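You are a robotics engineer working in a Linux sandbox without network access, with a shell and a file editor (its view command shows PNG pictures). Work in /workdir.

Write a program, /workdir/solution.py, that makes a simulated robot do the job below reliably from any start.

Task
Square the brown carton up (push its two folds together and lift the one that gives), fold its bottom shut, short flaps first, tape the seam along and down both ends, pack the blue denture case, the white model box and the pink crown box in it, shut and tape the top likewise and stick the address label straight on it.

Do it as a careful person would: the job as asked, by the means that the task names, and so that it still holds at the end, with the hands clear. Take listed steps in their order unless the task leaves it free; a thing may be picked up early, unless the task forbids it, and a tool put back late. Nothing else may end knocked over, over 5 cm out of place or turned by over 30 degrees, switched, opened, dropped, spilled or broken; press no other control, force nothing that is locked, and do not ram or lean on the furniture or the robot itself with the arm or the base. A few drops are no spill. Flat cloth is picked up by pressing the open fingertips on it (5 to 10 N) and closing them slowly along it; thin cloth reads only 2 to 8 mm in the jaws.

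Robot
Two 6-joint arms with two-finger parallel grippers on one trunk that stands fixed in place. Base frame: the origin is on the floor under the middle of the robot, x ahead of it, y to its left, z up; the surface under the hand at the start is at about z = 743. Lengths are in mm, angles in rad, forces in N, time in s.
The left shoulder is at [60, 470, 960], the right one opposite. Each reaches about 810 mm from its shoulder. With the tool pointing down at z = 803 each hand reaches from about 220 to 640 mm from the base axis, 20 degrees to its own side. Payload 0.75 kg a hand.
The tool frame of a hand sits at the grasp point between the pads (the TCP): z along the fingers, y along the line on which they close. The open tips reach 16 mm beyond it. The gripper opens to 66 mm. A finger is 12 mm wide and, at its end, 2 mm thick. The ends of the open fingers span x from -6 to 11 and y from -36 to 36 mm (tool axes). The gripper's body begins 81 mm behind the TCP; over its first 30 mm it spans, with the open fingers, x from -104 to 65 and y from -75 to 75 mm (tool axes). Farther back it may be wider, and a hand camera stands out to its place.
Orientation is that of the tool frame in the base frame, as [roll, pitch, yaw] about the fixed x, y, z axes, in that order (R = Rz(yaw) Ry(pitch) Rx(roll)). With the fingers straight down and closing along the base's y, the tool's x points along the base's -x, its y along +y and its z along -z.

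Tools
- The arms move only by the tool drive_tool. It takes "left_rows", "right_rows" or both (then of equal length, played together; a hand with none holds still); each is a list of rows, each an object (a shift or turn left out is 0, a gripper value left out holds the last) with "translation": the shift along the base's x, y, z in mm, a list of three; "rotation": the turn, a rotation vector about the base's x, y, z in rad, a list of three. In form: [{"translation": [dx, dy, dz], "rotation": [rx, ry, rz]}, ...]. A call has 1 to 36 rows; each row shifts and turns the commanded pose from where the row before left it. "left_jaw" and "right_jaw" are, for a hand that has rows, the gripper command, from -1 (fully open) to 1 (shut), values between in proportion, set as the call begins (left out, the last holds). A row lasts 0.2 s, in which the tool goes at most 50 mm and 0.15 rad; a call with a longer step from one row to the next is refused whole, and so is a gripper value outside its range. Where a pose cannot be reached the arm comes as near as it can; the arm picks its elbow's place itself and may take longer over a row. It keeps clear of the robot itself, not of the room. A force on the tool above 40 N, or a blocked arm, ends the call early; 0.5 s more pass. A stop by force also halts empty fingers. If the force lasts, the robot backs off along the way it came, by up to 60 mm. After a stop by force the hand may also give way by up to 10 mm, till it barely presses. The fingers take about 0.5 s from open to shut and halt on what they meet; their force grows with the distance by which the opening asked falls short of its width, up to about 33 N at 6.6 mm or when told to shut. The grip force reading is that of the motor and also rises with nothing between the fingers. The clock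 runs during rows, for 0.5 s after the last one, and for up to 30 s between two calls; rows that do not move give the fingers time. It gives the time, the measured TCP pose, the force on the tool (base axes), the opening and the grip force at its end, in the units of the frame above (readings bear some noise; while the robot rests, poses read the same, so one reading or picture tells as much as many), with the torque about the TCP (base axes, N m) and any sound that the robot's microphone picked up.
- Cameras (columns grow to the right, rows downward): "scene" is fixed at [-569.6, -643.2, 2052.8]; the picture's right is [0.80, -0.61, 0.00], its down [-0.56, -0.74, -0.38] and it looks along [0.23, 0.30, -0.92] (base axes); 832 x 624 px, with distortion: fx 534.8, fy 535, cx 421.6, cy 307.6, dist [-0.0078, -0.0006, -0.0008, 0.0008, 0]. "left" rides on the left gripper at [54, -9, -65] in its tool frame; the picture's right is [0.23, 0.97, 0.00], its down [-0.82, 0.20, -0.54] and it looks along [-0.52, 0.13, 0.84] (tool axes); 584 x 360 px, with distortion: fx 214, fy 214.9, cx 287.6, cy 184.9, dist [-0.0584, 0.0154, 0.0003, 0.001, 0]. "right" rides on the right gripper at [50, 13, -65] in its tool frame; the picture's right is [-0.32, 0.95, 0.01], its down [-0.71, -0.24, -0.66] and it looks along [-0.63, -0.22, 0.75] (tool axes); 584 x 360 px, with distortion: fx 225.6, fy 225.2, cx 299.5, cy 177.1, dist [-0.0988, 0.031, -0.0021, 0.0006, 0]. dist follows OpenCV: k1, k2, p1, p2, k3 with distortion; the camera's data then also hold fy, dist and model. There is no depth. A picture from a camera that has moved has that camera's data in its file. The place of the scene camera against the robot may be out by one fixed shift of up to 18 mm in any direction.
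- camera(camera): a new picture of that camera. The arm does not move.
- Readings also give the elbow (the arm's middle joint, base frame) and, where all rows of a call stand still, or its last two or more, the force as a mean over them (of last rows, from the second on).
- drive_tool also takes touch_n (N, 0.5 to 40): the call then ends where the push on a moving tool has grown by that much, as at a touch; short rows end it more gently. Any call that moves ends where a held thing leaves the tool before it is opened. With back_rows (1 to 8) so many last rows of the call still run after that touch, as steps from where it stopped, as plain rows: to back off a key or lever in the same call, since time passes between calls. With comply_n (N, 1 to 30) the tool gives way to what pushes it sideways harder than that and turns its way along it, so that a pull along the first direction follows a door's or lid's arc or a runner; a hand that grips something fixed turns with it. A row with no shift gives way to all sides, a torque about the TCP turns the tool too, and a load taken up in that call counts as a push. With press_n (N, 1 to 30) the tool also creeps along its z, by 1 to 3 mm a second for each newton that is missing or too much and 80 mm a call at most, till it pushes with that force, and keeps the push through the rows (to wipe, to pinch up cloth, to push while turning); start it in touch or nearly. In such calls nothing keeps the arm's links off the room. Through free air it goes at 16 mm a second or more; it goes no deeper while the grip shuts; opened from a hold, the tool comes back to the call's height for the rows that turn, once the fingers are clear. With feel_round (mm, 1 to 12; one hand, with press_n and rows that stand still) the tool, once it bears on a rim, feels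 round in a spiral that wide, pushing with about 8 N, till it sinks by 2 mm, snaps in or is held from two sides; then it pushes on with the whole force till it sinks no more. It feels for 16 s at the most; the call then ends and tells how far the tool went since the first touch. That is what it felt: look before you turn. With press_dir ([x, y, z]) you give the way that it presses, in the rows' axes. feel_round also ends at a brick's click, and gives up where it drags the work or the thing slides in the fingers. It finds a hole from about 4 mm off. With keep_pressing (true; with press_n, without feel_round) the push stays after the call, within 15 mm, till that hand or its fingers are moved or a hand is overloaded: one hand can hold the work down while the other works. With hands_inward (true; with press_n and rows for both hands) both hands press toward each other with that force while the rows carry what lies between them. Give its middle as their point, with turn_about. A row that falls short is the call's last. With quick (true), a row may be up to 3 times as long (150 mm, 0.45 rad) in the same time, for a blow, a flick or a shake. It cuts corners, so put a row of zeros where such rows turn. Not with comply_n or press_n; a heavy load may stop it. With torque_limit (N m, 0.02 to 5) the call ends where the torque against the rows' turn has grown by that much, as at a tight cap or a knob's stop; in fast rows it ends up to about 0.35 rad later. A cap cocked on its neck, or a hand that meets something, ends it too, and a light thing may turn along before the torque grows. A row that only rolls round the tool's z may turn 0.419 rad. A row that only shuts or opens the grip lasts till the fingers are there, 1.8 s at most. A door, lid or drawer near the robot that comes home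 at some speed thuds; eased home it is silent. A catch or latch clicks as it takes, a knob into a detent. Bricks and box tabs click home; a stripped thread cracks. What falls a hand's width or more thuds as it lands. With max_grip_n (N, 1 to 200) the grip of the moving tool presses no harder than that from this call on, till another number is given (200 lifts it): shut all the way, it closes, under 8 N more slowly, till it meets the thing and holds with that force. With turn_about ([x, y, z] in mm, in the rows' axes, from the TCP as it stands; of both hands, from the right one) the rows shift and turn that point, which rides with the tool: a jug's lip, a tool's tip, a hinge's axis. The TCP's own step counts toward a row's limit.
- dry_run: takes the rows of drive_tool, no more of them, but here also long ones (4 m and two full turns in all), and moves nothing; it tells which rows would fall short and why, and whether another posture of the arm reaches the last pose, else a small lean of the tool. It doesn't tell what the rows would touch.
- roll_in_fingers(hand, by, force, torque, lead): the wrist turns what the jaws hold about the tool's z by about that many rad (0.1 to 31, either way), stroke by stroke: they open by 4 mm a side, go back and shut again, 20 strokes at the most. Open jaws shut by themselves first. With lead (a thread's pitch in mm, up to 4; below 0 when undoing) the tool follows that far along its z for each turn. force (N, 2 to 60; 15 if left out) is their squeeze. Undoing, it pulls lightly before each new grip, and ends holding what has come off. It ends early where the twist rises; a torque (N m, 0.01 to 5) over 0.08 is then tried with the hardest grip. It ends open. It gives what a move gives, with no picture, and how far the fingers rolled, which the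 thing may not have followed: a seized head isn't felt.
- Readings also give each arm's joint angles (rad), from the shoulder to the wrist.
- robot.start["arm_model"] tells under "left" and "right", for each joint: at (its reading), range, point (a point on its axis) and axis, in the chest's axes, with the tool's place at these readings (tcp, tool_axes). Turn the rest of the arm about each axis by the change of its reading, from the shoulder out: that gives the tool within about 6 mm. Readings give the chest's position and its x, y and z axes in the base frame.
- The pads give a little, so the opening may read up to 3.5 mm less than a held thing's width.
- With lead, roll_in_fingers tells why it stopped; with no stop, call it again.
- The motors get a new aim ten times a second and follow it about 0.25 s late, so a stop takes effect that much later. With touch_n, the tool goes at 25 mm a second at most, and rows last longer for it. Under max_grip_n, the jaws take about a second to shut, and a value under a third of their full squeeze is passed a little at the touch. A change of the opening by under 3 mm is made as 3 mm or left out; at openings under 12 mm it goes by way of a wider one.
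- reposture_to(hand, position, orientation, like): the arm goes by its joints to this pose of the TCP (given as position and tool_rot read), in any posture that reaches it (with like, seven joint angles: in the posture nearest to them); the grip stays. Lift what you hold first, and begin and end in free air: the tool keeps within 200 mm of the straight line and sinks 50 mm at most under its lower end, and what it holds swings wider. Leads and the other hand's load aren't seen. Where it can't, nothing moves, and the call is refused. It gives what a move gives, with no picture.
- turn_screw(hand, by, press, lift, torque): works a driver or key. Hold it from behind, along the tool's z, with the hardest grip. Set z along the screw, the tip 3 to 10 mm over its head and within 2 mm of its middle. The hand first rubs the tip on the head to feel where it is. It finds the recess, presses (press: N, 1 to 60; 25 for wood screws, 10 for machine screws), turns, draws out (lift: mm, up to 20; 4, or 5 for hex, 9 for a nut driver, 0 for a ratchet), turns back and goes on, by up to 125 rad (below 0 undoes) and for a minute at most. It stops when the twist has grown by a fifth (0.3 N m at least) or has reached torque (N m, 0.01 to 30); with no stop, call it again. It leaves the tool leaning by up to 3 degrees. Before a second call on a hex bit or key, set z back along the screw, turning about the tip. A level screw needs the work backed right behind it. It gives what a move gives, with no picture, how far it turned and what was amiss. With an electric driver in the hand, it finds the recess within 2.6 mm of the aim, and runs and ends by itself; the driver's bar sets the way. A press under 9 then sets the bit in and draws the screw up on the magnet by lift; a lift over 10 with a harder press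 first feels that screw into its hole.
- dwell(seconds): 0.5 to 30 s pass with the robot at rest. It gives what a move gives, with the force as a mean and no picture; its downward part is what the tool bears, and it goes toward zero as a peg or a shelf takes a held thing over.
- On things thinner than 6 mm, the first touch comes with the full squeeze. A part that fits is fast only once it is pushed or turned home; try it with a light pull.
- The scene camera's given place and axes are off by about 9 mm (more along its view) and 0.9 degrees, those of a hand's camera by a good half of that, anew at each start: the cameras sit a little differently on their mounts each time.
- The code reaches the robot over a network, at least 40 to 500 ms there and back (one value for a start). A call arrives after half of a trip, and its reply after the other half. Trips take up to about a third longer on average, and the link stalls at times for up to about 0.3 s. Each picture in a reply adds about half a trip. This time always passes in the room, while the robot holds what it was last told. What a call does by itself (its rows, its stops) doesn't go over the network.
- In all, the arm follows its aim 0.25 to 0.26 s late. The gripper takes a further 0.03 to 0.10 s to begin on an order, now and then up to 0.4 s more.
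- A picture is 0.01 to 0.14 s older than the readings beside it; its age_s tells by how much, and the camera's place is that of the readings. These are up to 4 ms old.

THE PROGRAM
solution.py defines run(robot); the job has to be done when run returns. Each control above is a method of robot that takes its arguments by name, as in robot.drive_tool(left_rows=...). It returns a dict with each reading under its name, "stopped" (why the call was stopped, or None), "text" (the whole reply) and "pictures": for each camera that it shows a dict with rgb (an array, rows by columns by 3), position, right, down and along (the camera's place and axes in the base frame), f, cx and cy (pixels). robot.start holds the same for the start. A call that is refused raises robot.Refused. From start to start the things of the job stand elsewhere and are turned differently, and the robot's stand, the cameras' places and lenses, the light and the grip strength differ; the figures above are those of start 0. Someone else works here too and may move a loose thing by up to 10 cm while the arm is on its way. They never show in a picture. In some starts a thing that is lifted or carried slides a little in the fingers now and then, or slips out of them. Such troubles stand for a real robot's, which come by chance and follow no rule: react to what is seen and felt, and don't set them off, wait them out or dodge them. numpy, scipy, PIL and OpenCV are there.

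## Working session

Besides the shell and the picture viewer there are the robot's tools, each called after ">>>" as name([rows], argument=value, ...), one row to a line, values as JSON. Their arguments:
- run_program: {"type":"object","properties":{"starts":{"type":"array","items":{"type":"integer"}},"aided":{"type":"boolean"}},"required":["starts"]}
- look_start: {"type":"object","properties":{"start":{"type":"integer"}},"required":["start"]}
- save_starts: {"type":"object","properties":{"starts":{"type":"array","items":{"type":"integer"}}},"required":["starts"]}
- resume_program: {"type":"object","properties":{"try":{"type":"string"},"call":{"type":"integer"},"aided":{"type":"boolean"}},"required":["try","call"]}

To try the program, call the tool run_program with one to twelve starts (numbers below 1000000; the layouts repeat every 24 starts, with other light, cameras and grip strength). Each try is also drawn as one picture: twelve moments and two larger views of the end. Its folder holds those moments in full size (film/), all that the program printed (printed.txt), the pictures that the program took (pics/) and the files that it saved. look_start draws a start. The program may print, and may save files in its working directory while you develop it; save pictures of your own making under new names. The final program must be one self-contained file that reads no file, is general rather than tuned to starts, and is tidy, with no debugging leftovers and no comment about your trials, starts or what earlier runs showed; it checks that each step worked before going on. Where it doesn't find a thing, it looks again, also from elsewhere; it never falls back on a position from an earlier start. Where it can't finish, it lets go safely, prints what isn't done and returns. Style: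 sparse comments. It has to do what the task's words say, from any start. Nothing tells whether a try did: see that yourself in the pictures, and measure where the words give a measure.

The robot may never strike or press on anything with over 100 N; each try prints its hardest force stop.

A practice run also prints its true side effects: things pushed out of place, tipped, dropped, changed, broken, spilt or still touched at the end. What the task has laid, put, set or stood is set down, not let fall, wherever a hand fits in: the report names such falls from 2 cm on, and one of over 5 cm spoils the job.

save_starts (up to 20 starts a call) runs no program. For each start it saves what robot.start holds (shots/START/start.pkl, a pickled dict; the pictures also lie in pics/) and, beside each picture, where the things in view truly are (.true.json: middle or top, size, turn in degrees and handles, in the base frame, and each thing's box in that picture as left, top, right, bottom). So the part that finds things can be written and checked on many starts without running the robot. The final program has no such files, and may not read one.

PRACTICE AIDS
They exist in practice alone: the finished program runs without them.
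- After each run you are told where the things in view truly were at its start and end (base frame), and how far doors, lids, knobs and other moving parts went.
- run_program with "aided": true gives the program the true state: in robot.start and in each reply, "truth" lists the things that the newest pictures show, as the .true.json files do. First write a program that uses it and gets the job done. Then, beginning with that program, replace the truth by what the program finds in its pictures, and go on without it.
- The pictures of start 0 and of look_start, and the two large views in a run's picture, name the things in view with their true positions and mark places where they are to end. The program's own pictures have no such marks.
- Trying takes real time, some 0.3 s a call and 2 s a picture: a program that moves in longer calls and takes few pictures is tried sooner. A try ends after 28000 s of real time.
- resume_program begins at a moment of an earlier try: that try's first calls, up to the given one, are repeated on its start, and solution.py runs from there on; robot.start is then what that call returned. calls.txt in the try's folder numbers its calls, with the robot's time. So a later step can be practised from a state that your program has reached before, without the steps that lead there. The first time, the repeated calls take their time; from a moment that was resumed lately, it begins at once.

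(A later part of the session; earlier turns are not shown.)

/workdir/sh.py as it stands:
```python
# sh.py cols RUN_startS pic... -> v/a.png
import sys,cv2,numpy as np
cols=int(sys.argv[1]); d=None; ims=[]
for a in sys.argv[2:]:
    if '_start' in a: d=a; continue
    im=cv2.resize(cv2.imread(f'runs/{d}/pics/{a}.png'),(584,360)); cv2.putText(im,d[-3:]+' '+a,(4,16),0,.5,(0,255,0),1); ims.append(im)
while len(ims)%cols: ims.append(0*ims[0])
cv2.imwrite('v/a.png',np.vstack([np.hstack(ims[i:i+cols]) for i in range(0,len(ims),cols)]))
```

```bash
cd /workdir && cat src/a_geom.py src/b_arm.py src/f_bench.py
```

```text
"""Sets up a flat carton, tapes its bottom, packs three things, tapes its top and labels it."""
import contextlib
import copy
import itertools
from functools import cached_property

import cv2
import numpy as np
from scipy import ndimage, sparse
from scipy.sparse.csgraph import connected_components, shortest_path
from scipy.spatial import ConvexHull
from scipy.spatial.distance import cdist
from scipy.spatial.transform import Rotation

rad, deg, norm = np.radians, np.degrees, np.linalg.norm


class Failed(Exception):
    """A step did not work out."""


# ---------------------------------------------------------------- geometry

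def vec(*v):
    return np.array(v, float)


EX, EY, UP = np.eye(3)
NONE = np.zeros(3)
CORNERS = vec(*itertools.product((-1, 1), repeat=3))


def unit(v):
    v = np.asarray(v, float)
    return v / np.maximum(norm(v, axis=-1, keepdims=True), 1e-12)


def sind(a):
    return np.sin(rad(a))


def cosd(a):
    return np.cos(rad(a))


def wrap(a, period=2 * np.pi):
    return (a + period / 2) % period - period / 2


def rx(degrees):
    c, s = cosd(degrees), sind(degrees)
    return np.array([[1, 0, 0], [0, c, -s], [0, s, c]])


def ry(degrees):
    c, s = cosd(degrees), sind(degrees)
    return np.array([[c, 0, s], [0, 1, 0], [-s, 0, c]])


def rz(degrees):
    c, s = cosd(degrees), sind(degrees)
    return np.array([[c, -s, 0], [s, c, 0], [0, 0, 1]])


def turn(v):
    return cv2.Rodrigues(np.asarray(v, float))[0]


def turn_of(R):
    return Rotation.from_matrix(R).as_rotvec()


def heading(v):
    return deg(np.arctan2(v[1], v[0]))


class Pose:
    def __init__(self, p=NONE, R=None):
        self.p = np.array(p, float)
        self.R = np.eye(3) if R is None else R

    def __matmul__(self, other):
        if isinstance(other, Pose):
            return Pose(self.p + self.R @ other.p, self.R @ other.R)
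        if isinstance(other, Block):
            return type(other)(self @ other.pose, other.size)
        return np.asarray(other, float) @ self.R.T + self.p

    def inv(self):
        return Pose(-self.R.T @ self.p, self.R.T)

    def shifted(self, d):
        return Pose(self.p + d, self.R)

    def raised(self, d):
        return self.shifted(UP * d)

    def ahead(self, d):
        return self.shifted(self.R[:, 2] * d)

    def toward(self, other, t):
        return Pose(self.p + t * (other.p - self.p), turn(t * turn_of(other.R @ self.R.T)) @ self.R)

    def angle_to(self, other):
        return np.arccos(np.clip(((self.R * other.R).sum() - 1) / 2, -1, 1))

    def steps_to(self, other, step, spin):
        return int(max(norm(other.p - self.p) / step, self.angle_to(other) / spin)) + 1

    @property
    def yaw(self):
        return heading(self.R[:, 0])


class Block:
    def __init__(self, pose, size):
        self.pose, self.size = pose, np.array(size, float)

    @property
    def corners(self):
        return self.pose @ (CORNERS * self.size / 2)

    def distance(self, points):
        d = abs((points - self.pose.p) @ self.pose.R) - self.size / 2
        return norm(np.maximum(d, 0), axis=-1) + np.minimum(d.max(-1), 0)

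    def edges(self, step):
        """Samples of the edges: place (in half sizes), direction, and the normal where it is only an outline."""
        return np.array([(np.roll((t, a, b), axis), np.roll(EX, axis), NONE)
                         for axis, length in enumerate(self.size) for a in (-1, 1) for b in (-1, 1)
                         for t in np.linspace(-1, 1, int(length / step) + 2)[1:-1]]).reshape(-1, 3, 3)

    def crossings(self, eye, rays):
        return (vec(-1, 1)[:, None, None] * (self.size / 2 - 0.2) - eye) / (rays + 1e-9)

    def hides(self, eye, points):
        t = self.crossings((eye - self.pose.p) @ self.pose.R, (points - eye) @ self.pose.R)
        return np.maximum(t.min(0).max(-1), 0) < np.minimum(t.max(0).min(-1), 1)


class Drum(Block):
    def edges(self, step):
        rims = [(R[:, 0] + UP * end, R[:, 1], NONE) for R in map(rz, range(0, 360, 12)) for end in (-1, 1)]
        return np.array(rims + [(R[:, 0] + UP * t, UP, R[:, 0]) for R in map(rz, range(0, 360, 15))
                                for t in np.linspace(-0.8, 0.8, 6)])

    def crossings(self, eye, rays):
        a, b = (rays[:, :2] ** 2).sum(1) + 1e-9, rays[:, :2] @ eye[:2]
        root = np.sqrt(np.maximum(b * b - a * (eye[:2] @ eye[:2] - (0.49 * self.size[0]) ** 2), 0))
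        return np.stack([np.array([-b - root, root - b]) / a, super().crossings(eye, rays)[..., 2]], -1)


class Rounded(Block):
    def __init__(self, pose, size, radius):
        super().__init__(pose, size)
        self.radius = radius

    def edges(self, step):
        normals = [vec(0, cosd(a), sind(a)) for a in np.arange(7.5, 360, 15)]
        core = self.size / 2 - self.radius
        return np.array([((np.roll(np.sign(n) + t * EX, axis) * core + np.roll(n, axis) * self.radius) / self.size * 2,
                          np.roll(EX, axis), np.roll(n, axis))
                         for axis in range(3) for n in normals for t in np.linspace(-1, 1, int(2 * core[axis] / step) + 1)])

    def crossings(self, eye, rays):
        return Block(self.pose, self.size - 0.9 * self.radius).crossings(eye, rays)


class Wedge(Block):
    """A thin plate that tapers toward +x, like the side of the tape gun."""
    starts = vec((-1, -0.38, 0), (0.93, -1, 0), (1, -0.8, 0), (0.13, 0.98, 0), (-1, 1, 0))
    sides = np.roll(starts, -1, 0) - starts

    def edges(self, step):
        return np.array([(start + t * side, unit(side * self.size), NONE) for start, side in zip(self.starts, self.sides)
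                         for t in np.linspace(0, 1, int(norm(side * self.size) / 2 / step) + 2)[1:-1]])

    def crossings(self, eye, rays):
        normals = unit(np.cross(self.sides * self.size, UP))
        limits = (normals * (self.starts * self.size / 2 - eye)).sum(1) - vec(1.5, 999)[:, None, None]
        return np.dstack([limits / (rays @ normals.T + 1e-9), super().crossings(eye, rays)])


def span(low, high):
    return Block(Pose((vec(*low) + high) / 2), vec(*high) - low)


def clearance(balls, things):
    """The least gap between each set of balls (rows of x, y, z, radius) and blocks or other balls."""
    balls = np.asarray(balls)
    flat = balls.reshape(-1, 4)
    gaps = [t.distance(flat[:, :3]) if isinstance(t, Block) else (cdist(flat[:, :3], t[:, :3]) - t[:, 3]).min(1, initial=999)
            for t in things]
    return (np.min(gaps, axis=0) - flat[:, 3]).reshape(balls.shape[:-1]).min(-1)


def carried(pose, balls):
    return np.column_stack([pose @ balls[:, :3], balls[:, 3]])


def filled(poses, step=60, spin=0.35):
    """The poses with further ones between them."""
    out = poses[:1]
    for a, b in zip(poses, poses[1:]):
        n = a.steps_to(b, step, spin)
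        out += [a.toward(b, i / n) for i in range(1, n)] + [b]
    return out


def pointing(tilt, bearing=0, roll=0):
    """A tool that points down, tilted toward a bearing, with its camera on the lower side unless rolled."""
    return rz(bearing) @ ry(180 - tilt) @ rz(roll)


def tip_at(point, R, across=2.5):
    return Pose(np.asarray(point, float) - R @ vec(across, 0, 16), R)


# ---------------------------------------------------------------- arms

UPPER, FORE, HAND, KINK = 305.85, 300.0, 199.7, 0.196
Q_MIN = vec(-3.05, -1.81, 0.33, -3.05, -1.83, -3.05)
Q_MAX = vec(3.05, 1.22, 3.0, 3.05, 2.19, 3.05)
FRICTION = rad([0.2, 0.65, 0.48, 0.15, 0.12, 0.3])
STIFFNESS = vec(55, 265, 227, 100, 150, 15) * 1000
SHOULDER, OPEN = vec(60, 470, 960), 66.0
CAMERA = vec(52, 0, -65)
FINGER = vec((2, 2, 11, 5), (1, 4, 0, 8), (-1, 7, -15, 12), (-12, 11, -35, 13), (6, 11, -35, 13), (-20, 13, -55, 14),
             (8, 13, -55, 14))
PALM = vec(*[(-7, y, -86, 21) for y in range(-56, 57, 28)], (0, 0, -115, 26), (0, 0, -148, 42), (0, 0, -200, 33),
           (52, 0, -78, 18), (-88, 0, -113, 28), (-50, 0, -118, 14))
NO_LOAD = np.zeros((0, 4))
STAND = span((-200, -600, 0), (187, 600, 845))


class Arm:
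    """One arm. Poses and joints are true ones: the readings plus the calibrated joint offsets."""

    def __init__(self, name, reading):
        self.name = name
        self.side = 1 if name == 'left' else -1
        self.shoulder = SHOULDER * (1, self.side, 1)
        self.signs = vec(-self.side, 1, 1, -self.side, 1, -self.side)
        self.offset, self.seat, self.eye = np.zeros(6), NONE, Pose()
        self.gap = OPEN
        self.unload()
        self.read(reading)
        self.sight = reading['pictures'][name]['along'] @ self.raw.R
        self.restart()

    def unload(self):
        self.load, self.weight, self.least_width = NO_LOAD, 0, -1

    def adjust(self, offset, seat, eye):
        shift = seat - self.seat
        self.shoulder, self.raw, self.aim = self.shoulder + shift, self.raw.shifted(shift), self.aim.shifted(shift)
        self.goal_q = self.goal_q + offset - self.offset
        self.offset, self.seat, self.eye = offset, seat, eye

    def chain(self, q):
        a = deg(q)
        base = rz(a[0])
        elbow = self.shoulder + base @ vec(np.sin(q[1] + KINK), 0, np.cos(q[1] + KINK)) * UPPER
        fore = base @ ry(a[1] + a[2]) @ rz(a[3])
        wrist = elbow + fore[:, 2] * FORE
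        R = fore @ ry(a[4]) @ rz(a[5])
        points = np.array([self.shoulder, self.shoulder, elbow, wrist, wrist, wrist])
        hinges = np.array([UP, base[:, 1], base[:, 1], fore[:, 2], fore[:, 1], R[:, 2]])
        return Pose(wrist + R[:, 2] * HAND, R), points, hinges

    def fk(self, q):
        return self.chain(q)[0]

    def ik(self, pose, near=None):
        w = pose.p - pose.R[:, 2] * HAND - self.shoulder
        c = (w @ w - UPPER ** 2 - FORE ** 2) / (2 * UPPER * FORE)
        bend = np.arccos(min(max(c, -1), 1)) - max(c - 1, 0)
        lean = np.arctan2(np.hypot(w[0], w[1]), w[2]) - np.arctan2(FORE * np.sin(bend), UPPER + FORE * np.cos(bend))
        waist = np.arctan2(w[1], w[0])
        M = (rz(deg(waist)) @ ry(deg(lean + bend))).T @ pose.R
        both = [vec(waist, lean - KINK, bend + KINK, np.arctan2(s * M[1, 2], s * M[0, 2]),
                    s * np.arccos(min(max(M[2, 2], -1), 1)), np.arctan2(s * M[2, 1], -s * M[2, 0])) for s in (1, -1)]
        if near is None:
            return both
        return min((near + wrap(q - near) for q in both), key=lambda q: norm(q - near))

    def room(self, q):
        """The least distance of a joint from its limit, of the arm from full stretch, or of the hand from the forearm."""
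        folded = max(1.85 - abs(q[4]), np.cos(q[5]) * np.sign(q[4]) + 0.5)
        stretched = 0.76 * (q[2] - KINK) * abs(q[2] - KINK) - 0.05
        return min(np.delete(q - self.offset - Q_MIN, 2).min(), (Q_MAX - q + self.offset).min(), stretched, folded)

    def balls(self, q, gap=None):
        pose, points, _ = self.chain(q)
        finger = FINGER + vec(0, (max(self.gap, self.width) if gap is None else gap) / 2, 0, 0)
        upper = points[1] + np.arange(4)[:, None] / 4 * (points[2] - points[1])
        fore = points[2] + np.arange(8)[:, None] / 7 * (points[3] - points[2])
        return np.vstack([carried(pose, np.vstack([finger, finger * vec(1, -1, 1, 1), PALM, self.load])),
                          np.column_stack([np.vstack([upper, fore]), np.full(12, 33)])])

    def gaps(self, postures, things, gap=None):
        """The clearance from the things, and from the stand as the robot's own guard reckons it."""
        commanded = np.array([self.balls(q - self.offset, gap)[:2 * len(FINGER) + len(PALM)] for q in postures])
        return np.minimum(clearance([self.balls(q, gap) for q in postures], things),
                          clearance(commanded - (*self.seat, 0), [STAND]) + 3)

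    def plan(self, poses, things=(), gap=None):
        """The better way through the poses: its margin (mm) to things, limits and wrist flips, and its postures."""
        poses = filled(poses)
        allowed = [2.5 * a.angle_to(b) + norm(b.p - a.p) / 150 for a, b in zip(poses, poses[1:])]
        found = []
        for q in self.ik(poses[0]):
            track = [q]
            for pose in poses[1:]:
                track.append(self.ik(pose, track[-1]))
            flip = (abs(np.diff(track, axis=0))[:, 3] - allowed).max(initial=0)
            bent = min(p[4] * np.sign(q[4]) for p in track) if allowed else 1
            margin = min(100 * min(map(self.room, track)), 40 - 60 * flip, 150 * bent - 10)
            found.append((min(margin, 25) - norm(q - self.goal_q), margin, track))
        _, margin, track = max(found, key=lambda f: f[0])
        if margin <= 0:
            return margin - 100, track
        if things:
            margin = min(margin, self.gaps(track, things, gap).min())
        return margin, track

    def sag(self, q):
        pose, points, hinges = self.chain(q)
        hand = pose.R[:, 2] - 0.12 * pose.R[:, 0]
        fore = hand + hinges[3]
        levers = np.array([hand, fore + 2.4 * unit(points[2] - points[1]), fore, hand, hand, hand])
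        return rad(vec(0, 0.42, 0.42, 0.47, 0.2, 0.6)) * (np.cross(UP, levers) * hinges).sum(1)

    def give(self, q, force):
        pose, points, hinges = self.chain(q)
        return np.cross(hinges, pose.p - points) @ force / STIFFNESS

    def spring(self, q, force):
        return self.fk(q + self.give(q, force)).p - self.fk(q).p

    def read(self, reading):
        get = lambda key: np.array(reading[f'{self.name}_{key}'], float)
        self.raw = Pose(get('position') + self.seat, Rotation.from_euler('xyz', get('tool_rot')).as_matrix())
        self.raw_q = np.delete(get('joint angles'), 2) * self.signs
        self.force, self.width = get('wrist_force'), float(get('grip_width'))

    @property
    def q(self):
        return self.raw_q + self.offset

    @property
    def pose(self):
        return self.fk(self.q) @ self.fk(self.raw_q).inv() @ self.raw

    @property
    def goal(self):
        return self.fk(self.goal_q)

    @property
    def lag(self):
        return self.goal.p - self.pose.p

    def restart(self):
        """Takes the arm's place as its goal. While it is adrift, the robot's commanded pose is only a guess."""
        self.aim, self.goal_q, self.adrift = self.fk(self.raw_q - self.sag(self.q)), self.q, True
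        self.way, self.trim, self.push = np.zeros(6), np.zeros(6), NONE

    def want(self, q, push):
        """The command that brings the joints to q, with allowance for sag, friction and the wanted push."""
        step = q - self.goal_q
        self.way = np.clip(self.way + (step + self.give(q, push - self.push)) / rad(0.15), -1, 1)
        self.trim *= np.exp(-norm(step[:3]) / 0.6)
        self.goal_q, self.push = q, push
        extra = self.way * FRICTION + self.trim + self.give(q, push + UP * self.weight) - self.sag(q)
        return np.clip(q - self.offset + extra, Q_MIN - 0.02, Q_MAX + 0.02)

    def row(self, q, push):
        aim = self.fk(self.want(q, push))
        shift, spin = aim.p - self.aim.p, turn_of(aim.R @ self.aim.R.T)
        part = min(1, 49.5 / max(norm(shift), 1e-9), 0.148 / max(norm(spin), 1e-9))
< truncated lines 381-515 >
...s, 2, 0).tolist())
        except self.robot.Refused:
            arm.goal_q = start
            if not splits:
                return self.play({arm: between(start, q)})
            return self.hop(arm, (start + q) / 2, splits - 1) and self.hop(arm, q, splits - 1)
        arm.aim, arm.adrift = aim, False
        return self.note(reply, [arm])

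    def go(self, arm, goal, gap=None):
        """Takes an arm through free air to a posture."""
        gaps = {} if gap in (None, arm.gap) else {arm: gap}
        arm.gap = gaps.get(arm, arm.gap)
        for _ in range(3):
            chain = self.route(arm, goal)
            track = chain[:1] + [q for a, b in zip(chain, chain[1:]) for q in between(a, b)]
            for straight, group in itertools.groupby(zip(track, track[1:]), lambda s: any(abs(q[4]) < 0.2 or q[2] < 0.28 for q in s)):
                part = [b for _, b in group]
                if straight:
                    stops = [q for q in part[:-1] if any(np.allclose(q, c) for c in chain)] + part[-1:]
                    through = (not gaps or self.jaws(gaps)) and all(self.hop(arm, q) for q in stops)
                else:
                    through = self.play({arm: part}, pushes={arm: NONE}, gaps=gaps, hold=3 * (bool(gaps) and len(part) < 4))
                gaps = {}
                if not through:
                    break
            if not self.stopped and (arm.adrift or norm(arm.lag) > 15):
                self.hop(arm, goal, 0)
            if norm(arm.pose.p - arm.fk(goal).p) < 25 and abs(arm.q - goal).max() < 0.8 and not self.stopped:
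                return
        raise Failed(f'the {arm.name} arm was held up on its way')

    def reach(self, ways, gap=None):
        """Takes each arm to the first of its poses, in a posture that suits the others."""
        plans = {arm: arm.plan(poses) for arm, poses in ways.items()}
        for arm, (_, track) in plans.items():
            if min(map(arm.room, track)) < -0.03:
                raise Failed(f'the work is out of reach of the {arm.name} arm')
        for arm, (_, track) in plans.items():
            self.go(arm, track[0], gap)

    def lift(self, height, *arms):
        """Raises the hands, and draws them back where they would get out of reach."""
        ways = {}
        for arm in arms or self.arms:
            options = [arm.goal.shifted(height * (UP + k * unit(arm.shoulder - arm.goal.p) * (1, 1, 0))) for k in (0, 0.3, 0.6)]
            options = [arm.ik(pose, arm.goal_q) for pose in options] + [arm.goal_q - vec(0, height / 400, 0, 0, 0, 0)]
            ways[arm] = arm.fk(max(options, key=lambda q: min(arm.room(q), q[4] * np.sign(arm.goal_q[4]) - 0.12, 0.03)))
        self.move(ways, 20, pushes=dict.fromkeys(ways, NONE))

    def back_off(self):
        """Stops pushing, parts empty fingers and raises the hands from wherever they have got to."""
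        for arm in self.arms:
            arm.goal_q, arm.trim = arm.q, np.zeros(6)
        for arm in self.free_arms():
            arm.unload()
        self.play({}, pushes=dict.fromkeys(self.arms, NONE), hold=3, gaps={arm: max(arm.gap, 40) for arm in self.free_arms()})
        self.lift(110)

    def settle(self, *arms, within=1.2, tries=3):
        for _ in range(tries):
            off = [a for a in arms if norm(a.lag) > within or a.pose.angle_to(a.goal) > 0.01 * within]
            if not off:
                break
            for arm in off:
                arm.correct()
            self.play({a: [a.goal_q] for a in off})

    def jaws(self, gaps, hold=3, **options):
        return self.play({}, gaps=gaps, hold=hold, **options)

    def press(self, pushes, hold=2):
        return self.play({}, pushes=pushes, hold=hold)

    def bear_down(self, most, *arms):
        """Presses harder until the hands are down at their goals."""
        for _ in range(3):
            high = [arm for arm in arms or self.arms if arm.lag[2] < -1 and arm.push[2] > -most]
            if high and not self.stopped:
                self.press({arm: vec(*arm.push[:2], max(arm.push[2] + arm.lag[2] / arm.spring(arm.goal_q, UP)[2], -most))
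                            for arm in high}, 1)


# ---------------------------------------------------------------- the bench

SURVEY = ((330, 400, 1040, 0, 0, 0), (280, 390, 1000, 30, -35, 0), (400, 330, 950, 38, -30, 0), (300, 260, 1000, 10, 0, -50),
          (290, 130, 1060, 5, -10, 0), (230, -30, 1000, 35, -35, 0), (330, 20, 1020, 20, -50, -25), (430, -110, 960, 48, -45, 0),
          (430, -30, 1110, 45, -50, -20), (420, 130, 1050, 15, -85, 0), (570, 200, 1110, 35, -55, 20), (450, 330, 1190, 25, -35, 0),
          (440, 300, 1060, 25, -85, 30), (480, 280, 1180, 60, -50, 175), (400, 180, 1040, 50, -90, 170), (480, -40, 1000, 55, -35, 170),
          (350, 20, 1060, 45, -25, 150), (340, 260, 1050, 45, -10, 160))
AREA = (130, -720), (820, 470)
SURE = 0.4


def distance(arm, points):
    return norm((points - arm.shoulder)[..., :2], axis=-1)


def beyond(value, limit, scale):
    return (np.maximum(value - limit, 0) / scale) ** 2


def choose(options, margins, enough=8, most=60, least=-np.inf):
    """The first option with enough margin, or else the best one. Of several margins the smallest counts.
    The search goes on for longer while no option has the least margin."""
    best = None, -np.inf
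    for count, option in enumerate(options, 1):
        value = np.inf
        if all((value := min(value, margin(option))) > best[1] for margin in np.atleast_1d(margins)):
            best = option, value
        if best[1] >= enough or count >= most * (5 if best[1] < least else 1):
            break
    return best


def mendable(margin):
    """A shortfall counts for little if it can still be made good."""
    return max(margin, margin / 20)


def straight_edge(depth, inside):
    """The depth at which the points change most sharply from outside to inside, and how many of them do."""
    counts, edges = np.histogram(depth, np.arange(-500, 501, 5), weights=inside - 0.5)
    steps = np.convolve(counts, np.repeat((1, -1), 3), 'valid')
    return edges[steps.argmax() + 3], steps.max()


class Bench(Rig):
    """Knows where the things are and where there is room for them."""

    def __init__(self, robot):
        super().__init__(robot)
        self.carton, self.gun, self.label = Carton(), Gun(), Label()
        self.boxes = [Box('blue denture case', (83, 57, 38), 8, 'blue', 'white', (0.625, 0.425, 0)),
                      Box('white model box', (78, 54, 46), 0, 'white', 'green', (1, 0.3, 0.35)),
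                      Box('pink crown box', (45, 37, 25), 4.5, 'pink', 'white', (0.74, 0.415, 0))]
        self.floor, self.space, self.gun_home = BENCH, None, None
        self.things['table'] = [span((0, -1000, 0), (1000, 1000, BENCH + 160)), span((570, -1000, 0), (1000, 1000, BENCH + 290))]

    def both(self, way):
        """The values of way for the carton's left end (-1) and its right end (1), by arm."""
        return {self.left: way(-1), self.right: way(1)}

    def pictures(self, *arms):
        self.note(self.robot.dwell(seconds=0.5), [])
        return [View(self, arm, self.robot.camera(camera=arm.name)['pictures'][arm.name]) for arm in arms]

    def station(self, arm, x=300, y=480, z=1060, tilt=0, bearing=0, roll=0):
        self.reach({arm: [Pose((x, y * arm.side, z), pointing(tilt, bearing * arm.side, roll * arm.side))]})

    def tour(self, shift):
        views = []
        for arm in self.arms:
            self.station(self.other(arm))
            for station in SURVEY:
                self.station(arm, *station + shift * vec(20, -40, 15, 0, 10, 15))
                views += self.pictures(arm)
        return views

    def survey(self):
        things = [self.carton, self.gun, self.label] + self.boxes
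        views = [View(self, arm, self.robot.start['pictures'][arm.name]) for arm in self.arms]
        for attempt in range(2):
            views += self.tour(attempt)
            for gate in (0.2, 0.012):
                cloud = calibrate(self.arms, views, gate)
            for arm in self.arms:
                balance(arm, views)
            for thing in things:
                if self.accept(thing, *thing.find(views[-2 * len(SURVEY):], AREA, self.floor)) and thing is self.carton:
                    self.floor = thing.x[2]
            missing = [thing.name for thing in things if thing.x is None]
            if not missing:
                break
        else:
            raise Failed('not found: ' + ', '.join(missing))
        self.gun_home = self.gun.x
        self.things['feeder'] = [self.label.feeder]
        for box in self.boxes:
            box.decoy = Block(frame(self.label.x), (140, 110, 160))  # the label looks like a box that shows a blank face
        self.things['table'] = [span((0, -1000, 0), (1000, 1000, self.floor))]
        self.map_clutter(cloud)
        self.map_table(views)

    def accept(self, thing, x, score):
        if score > SURE:
            self.put(thing, x)
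        return score > SURE

    def put(self, thing, x):
        thing.x, self.things[thing.name] = x, thing.blocks(x)

    def map_clutter(self, points):
        """Keeps the points that belong to no known thing. The higher one is, the more neighbours it needs to be believed."""
        height, balls = points[:, 2] - self.floor, np.insert(points, 3, 20, 1)
        known = self.around('clutter') + [Block(frame(self.carton.x), (LENGTH + WIDTH, HEIGHT + 2 * FLAP, 600))]
        believed = (height < 290) & ((cdist(points, points) < 45).sum(1) > height / 60)
        self.things['clutter'] = [balls[believed & (clearance(balls[:, None], known) > 0)]]

    def map_table(self, views):
        points, bare, seen = grid(*AREA, 5, self.floor), 0, 0
        border = frame(self.carton.x) @ rim_points(195, 140)
        for view in views:
            tones, inside = view.pick(view.tone, border)
            if inside.mean() > 0.4:
                tone, inside_all = view.pick(cv2.blur(view.tone, (3, 3)), points)
                bare += inside_all & (norm((tone - np.median(tones[inside], axis=0)) / (0.4, 0.14, 0.14), axis=-1) < 1)
                seen += inside_all
        covers = [block for thing in self.boxes + [self.carton, self.gun] for block in self.things[thing.name]]
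        bare, covered = bare > 0.35 * seen, np.min([block.distance(points) for block in covers], axis=0) < 12
        free = ndimage.binary_opening(ndimage.binary_closing(bare | covered, iterations=2), iterations=2)
        yaw = max(range(-30, 31), key=lambda a: straight_edge(points[~covered] @ rz(a)[:, 0], bare[~covered])[1])
        for depth in (points @ rz(yaw)[:, 0], points @ -rz(yaw)[:, 1]):
            free &= depth > straight_edge(depth[~covered], bare[~covered])[0]
        self.space = 5 * (ndimage.distance_transform_edt(free) - ndimage.distance_transform_edt(~free))

    def elbow_room(self, points, *but):
        """How far points on the table lie from the things on it."""
        balls = np.concatenate([points + 15 * UP, np.zeros(points.shape[:-1] + (1,))], -1)
        return clearance(balls[..., None, :], self.around('table', 'clutter', *but))

    def table_room(self, points):
        column, row = np.moveaxis((points[..., :2] - AREA[0]) / 5, -1, 0)
        return ndimage.map_coordinates(self.space, [row, column], order=1, cval=-99)

    def spots(self, cost, yaws, cell=20):
        """Frames on the table, the cheapest first. The cost gets a function that places points in all frames."""
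        cells = grid((240, -320), (640, 300), cell, self.floor).reshape(-1, 1, 3)
        costs = np.array([cost(lambda points: cells + np.reshape(points, (-1, 3)) @ rz(yaw).T, yaw) for yaw in yaws])
        for k, i in zip(*np.unravel_index(np.argsort(costs, axis=None), costs.shape)):
            yield Pose(cells[i, 0], rz(yaws[k]))

    def margin(self, ways, *but, gap=None):
        return min(arm.plan(poses, self.around(*but), gap)[0] for arm, poses in ways.items())

    def look(self, target, arms, away, attempt=0, slopes=(58, 48, 38)):
        arms = [arm for arm in arms if distance(arm, target) < 850] or arms[:1]
        for arm in sorted(arms, key=lambda arm: arm.side * arm.pose.p[1]):
            others = self.obstacles(arm)
            bearing = heading(target - arm.shoulder) + arm.side * (0, 35, -30)[attempt % 3]
            options = (looking(arm, target, bearing + arm.side * b, slope, away + more)
                       for more in (0, 50, 100, 170) for b in (0, 25, -25) for slope in slopes)
            self.reach({arm: [choose(options, lambda pose: arm.plan([pose], others, OPEN)[0], 20)[0]]}, OPEN)
        return self.pictures(*arms)

    def locate(self, thing, arms=None, height=0, away=300, reach=150):
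        """Looks at a thing anew, from further sides until it is found."""
        views, place = [], thing.x[:3]
        arms = arms or [min(self.free_arms(), key=lambda arm: distance(arm, place) + norm(arm.pose.p - place))]
        for attempt in range(3):
            views += self.look(place + UP * height, arms, away + 30 * attempt, attempt)
            if len(views) > 1 and self.accept(thing, *thing.find(views, (thing.x - reach, thing.x + reach), self.floor)):
                return views
        raise Failed(f'the {thing.name} is not to be seen')

    def search(self, thing):
        """Looks for a thing near its last place and then all over the table."""
        with contextlib.suppress(Failed):
            return self.locate(thing)
        thing.tumbled = True
        self.things.pop(thing.name, None)
        views = [view for arm in self.free_arms() for y in (0, 350) for attempt in range(2)
                 for view in self.look(vec(450, y * arm.side, self.floor), [arm], 430, attempt)]
        self.put(thing, thing.find(views, AREA, self.floor)[0])
        return self.locate(thing)

    def confirm(self, thing, arm):
        """Makes sure from close by that a thing has not been moved."""
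        outline = Outline(thing.blocks, thing.x, self.pictures(arm), step=4)
        guesses = [thing.x] + outline.sweep(thing.x, 9, range(-4, 5, 2), 1.5)
        x, share = max((outline.refine(x, (2, 2, 1, 2), (4, 3, 2, 1.5, 1)) for x in guesses), key=lambda f: f[1])
        if not self.accept(thing, x, share - 0.13):
            raise Failed(f'the {thing.name} is not where it was')

    def attempt(self, step):
        """Tells whether the step got through, and takes the hands back if not."""
        try:
            step()
        except Failed as trouble:
            trace('trouble', trouble, [f.name for f in traceback.extract_tb(trouble.__traceback__)[1:]])
            print(f'Setback: {trouble}.')
            with contextlib.suppress(Failed):
                self.back_off()
            return False
        return True

    def locate_carton(self):
        return self.locate(self.carton, self.free_arms(), self.carton.middle(self.carton.x).p[2] - self.floor, 370, 300)
```

```bash
cd /workdir && cat runs/114_start301/printed.txt; ls runs/114_start301 runs/114_start301/film; ls runs/114_start301/pics | grep png | awk -F_ '$1>280 && $1<660' | tr '\n' ' '; python3 sh.py 3 114_start301 504_right 507_right 516_left 519_right 523_right 526_right 555_right 558_right 592_right
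```

```text
Setback: the fingers have missed the tape gun.
Setback: the fingers have missed the tape gun.
Setback: the fingers have missed the tape gun.
Setback: the fingers have missed the tape gun.
Setback: the fingers have missed the tape gun.
Setback: the fingers have missed the tape gun.
Stopped: the tape does not cover the seam. Not done: tape the bottom, pack the three things, fold the top shut, tape the top, stick the label on.
runs/114_start301:
calls.txt
film
film.png
pics
printed.txt
solution.py

runs/114_start301/film:
00_0s.png
01_37s.png
02_72s.png
03_110s.png
04_158s.png
05_264s.png
06_415s.png
07_583s.png
08_764s.png
09_896s.png
10_1049s.png
11_1166s.png
291_left.png 292_right.png 311_left.png 312_right.png 317_right.png 320_right.png 337_left.png 340_left.png 344_left.png 347_left.png 368_left.png 371_left.png 374_left.png 378_left.png 382_left.png 388_left.png 391_left.png 398_left.png 401_left.png 407_left.png 410_left.png 417_left.png 420_left.png 426_left.png 429_left.png 436_left.png 439_left.png 443_left.png 446_left.png 488_left.png 491_left.png 504_right.png 507_right.png 512_left.png 513_right.png 516_left.png 519_right.png 523_right.png 526_right.png 536_right.png 539_right.png 544_left.png 545_right.png 548_left.png 551_right.png 555_right.png 558_right.png 570_right.png 574_right.png 578_left.png 579_right.png 582_left.png 585_right.png 589_right.png 592_right.png 602_right.png 605_right.png 610_left.png 611_right.png 614_left.png 617_right.png 621_right.png 624_right.png 636_right.png 639_right.png 643_left.png 644_right.png 648_left.png 651_right.png 655_right.png 658_right.png 
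```

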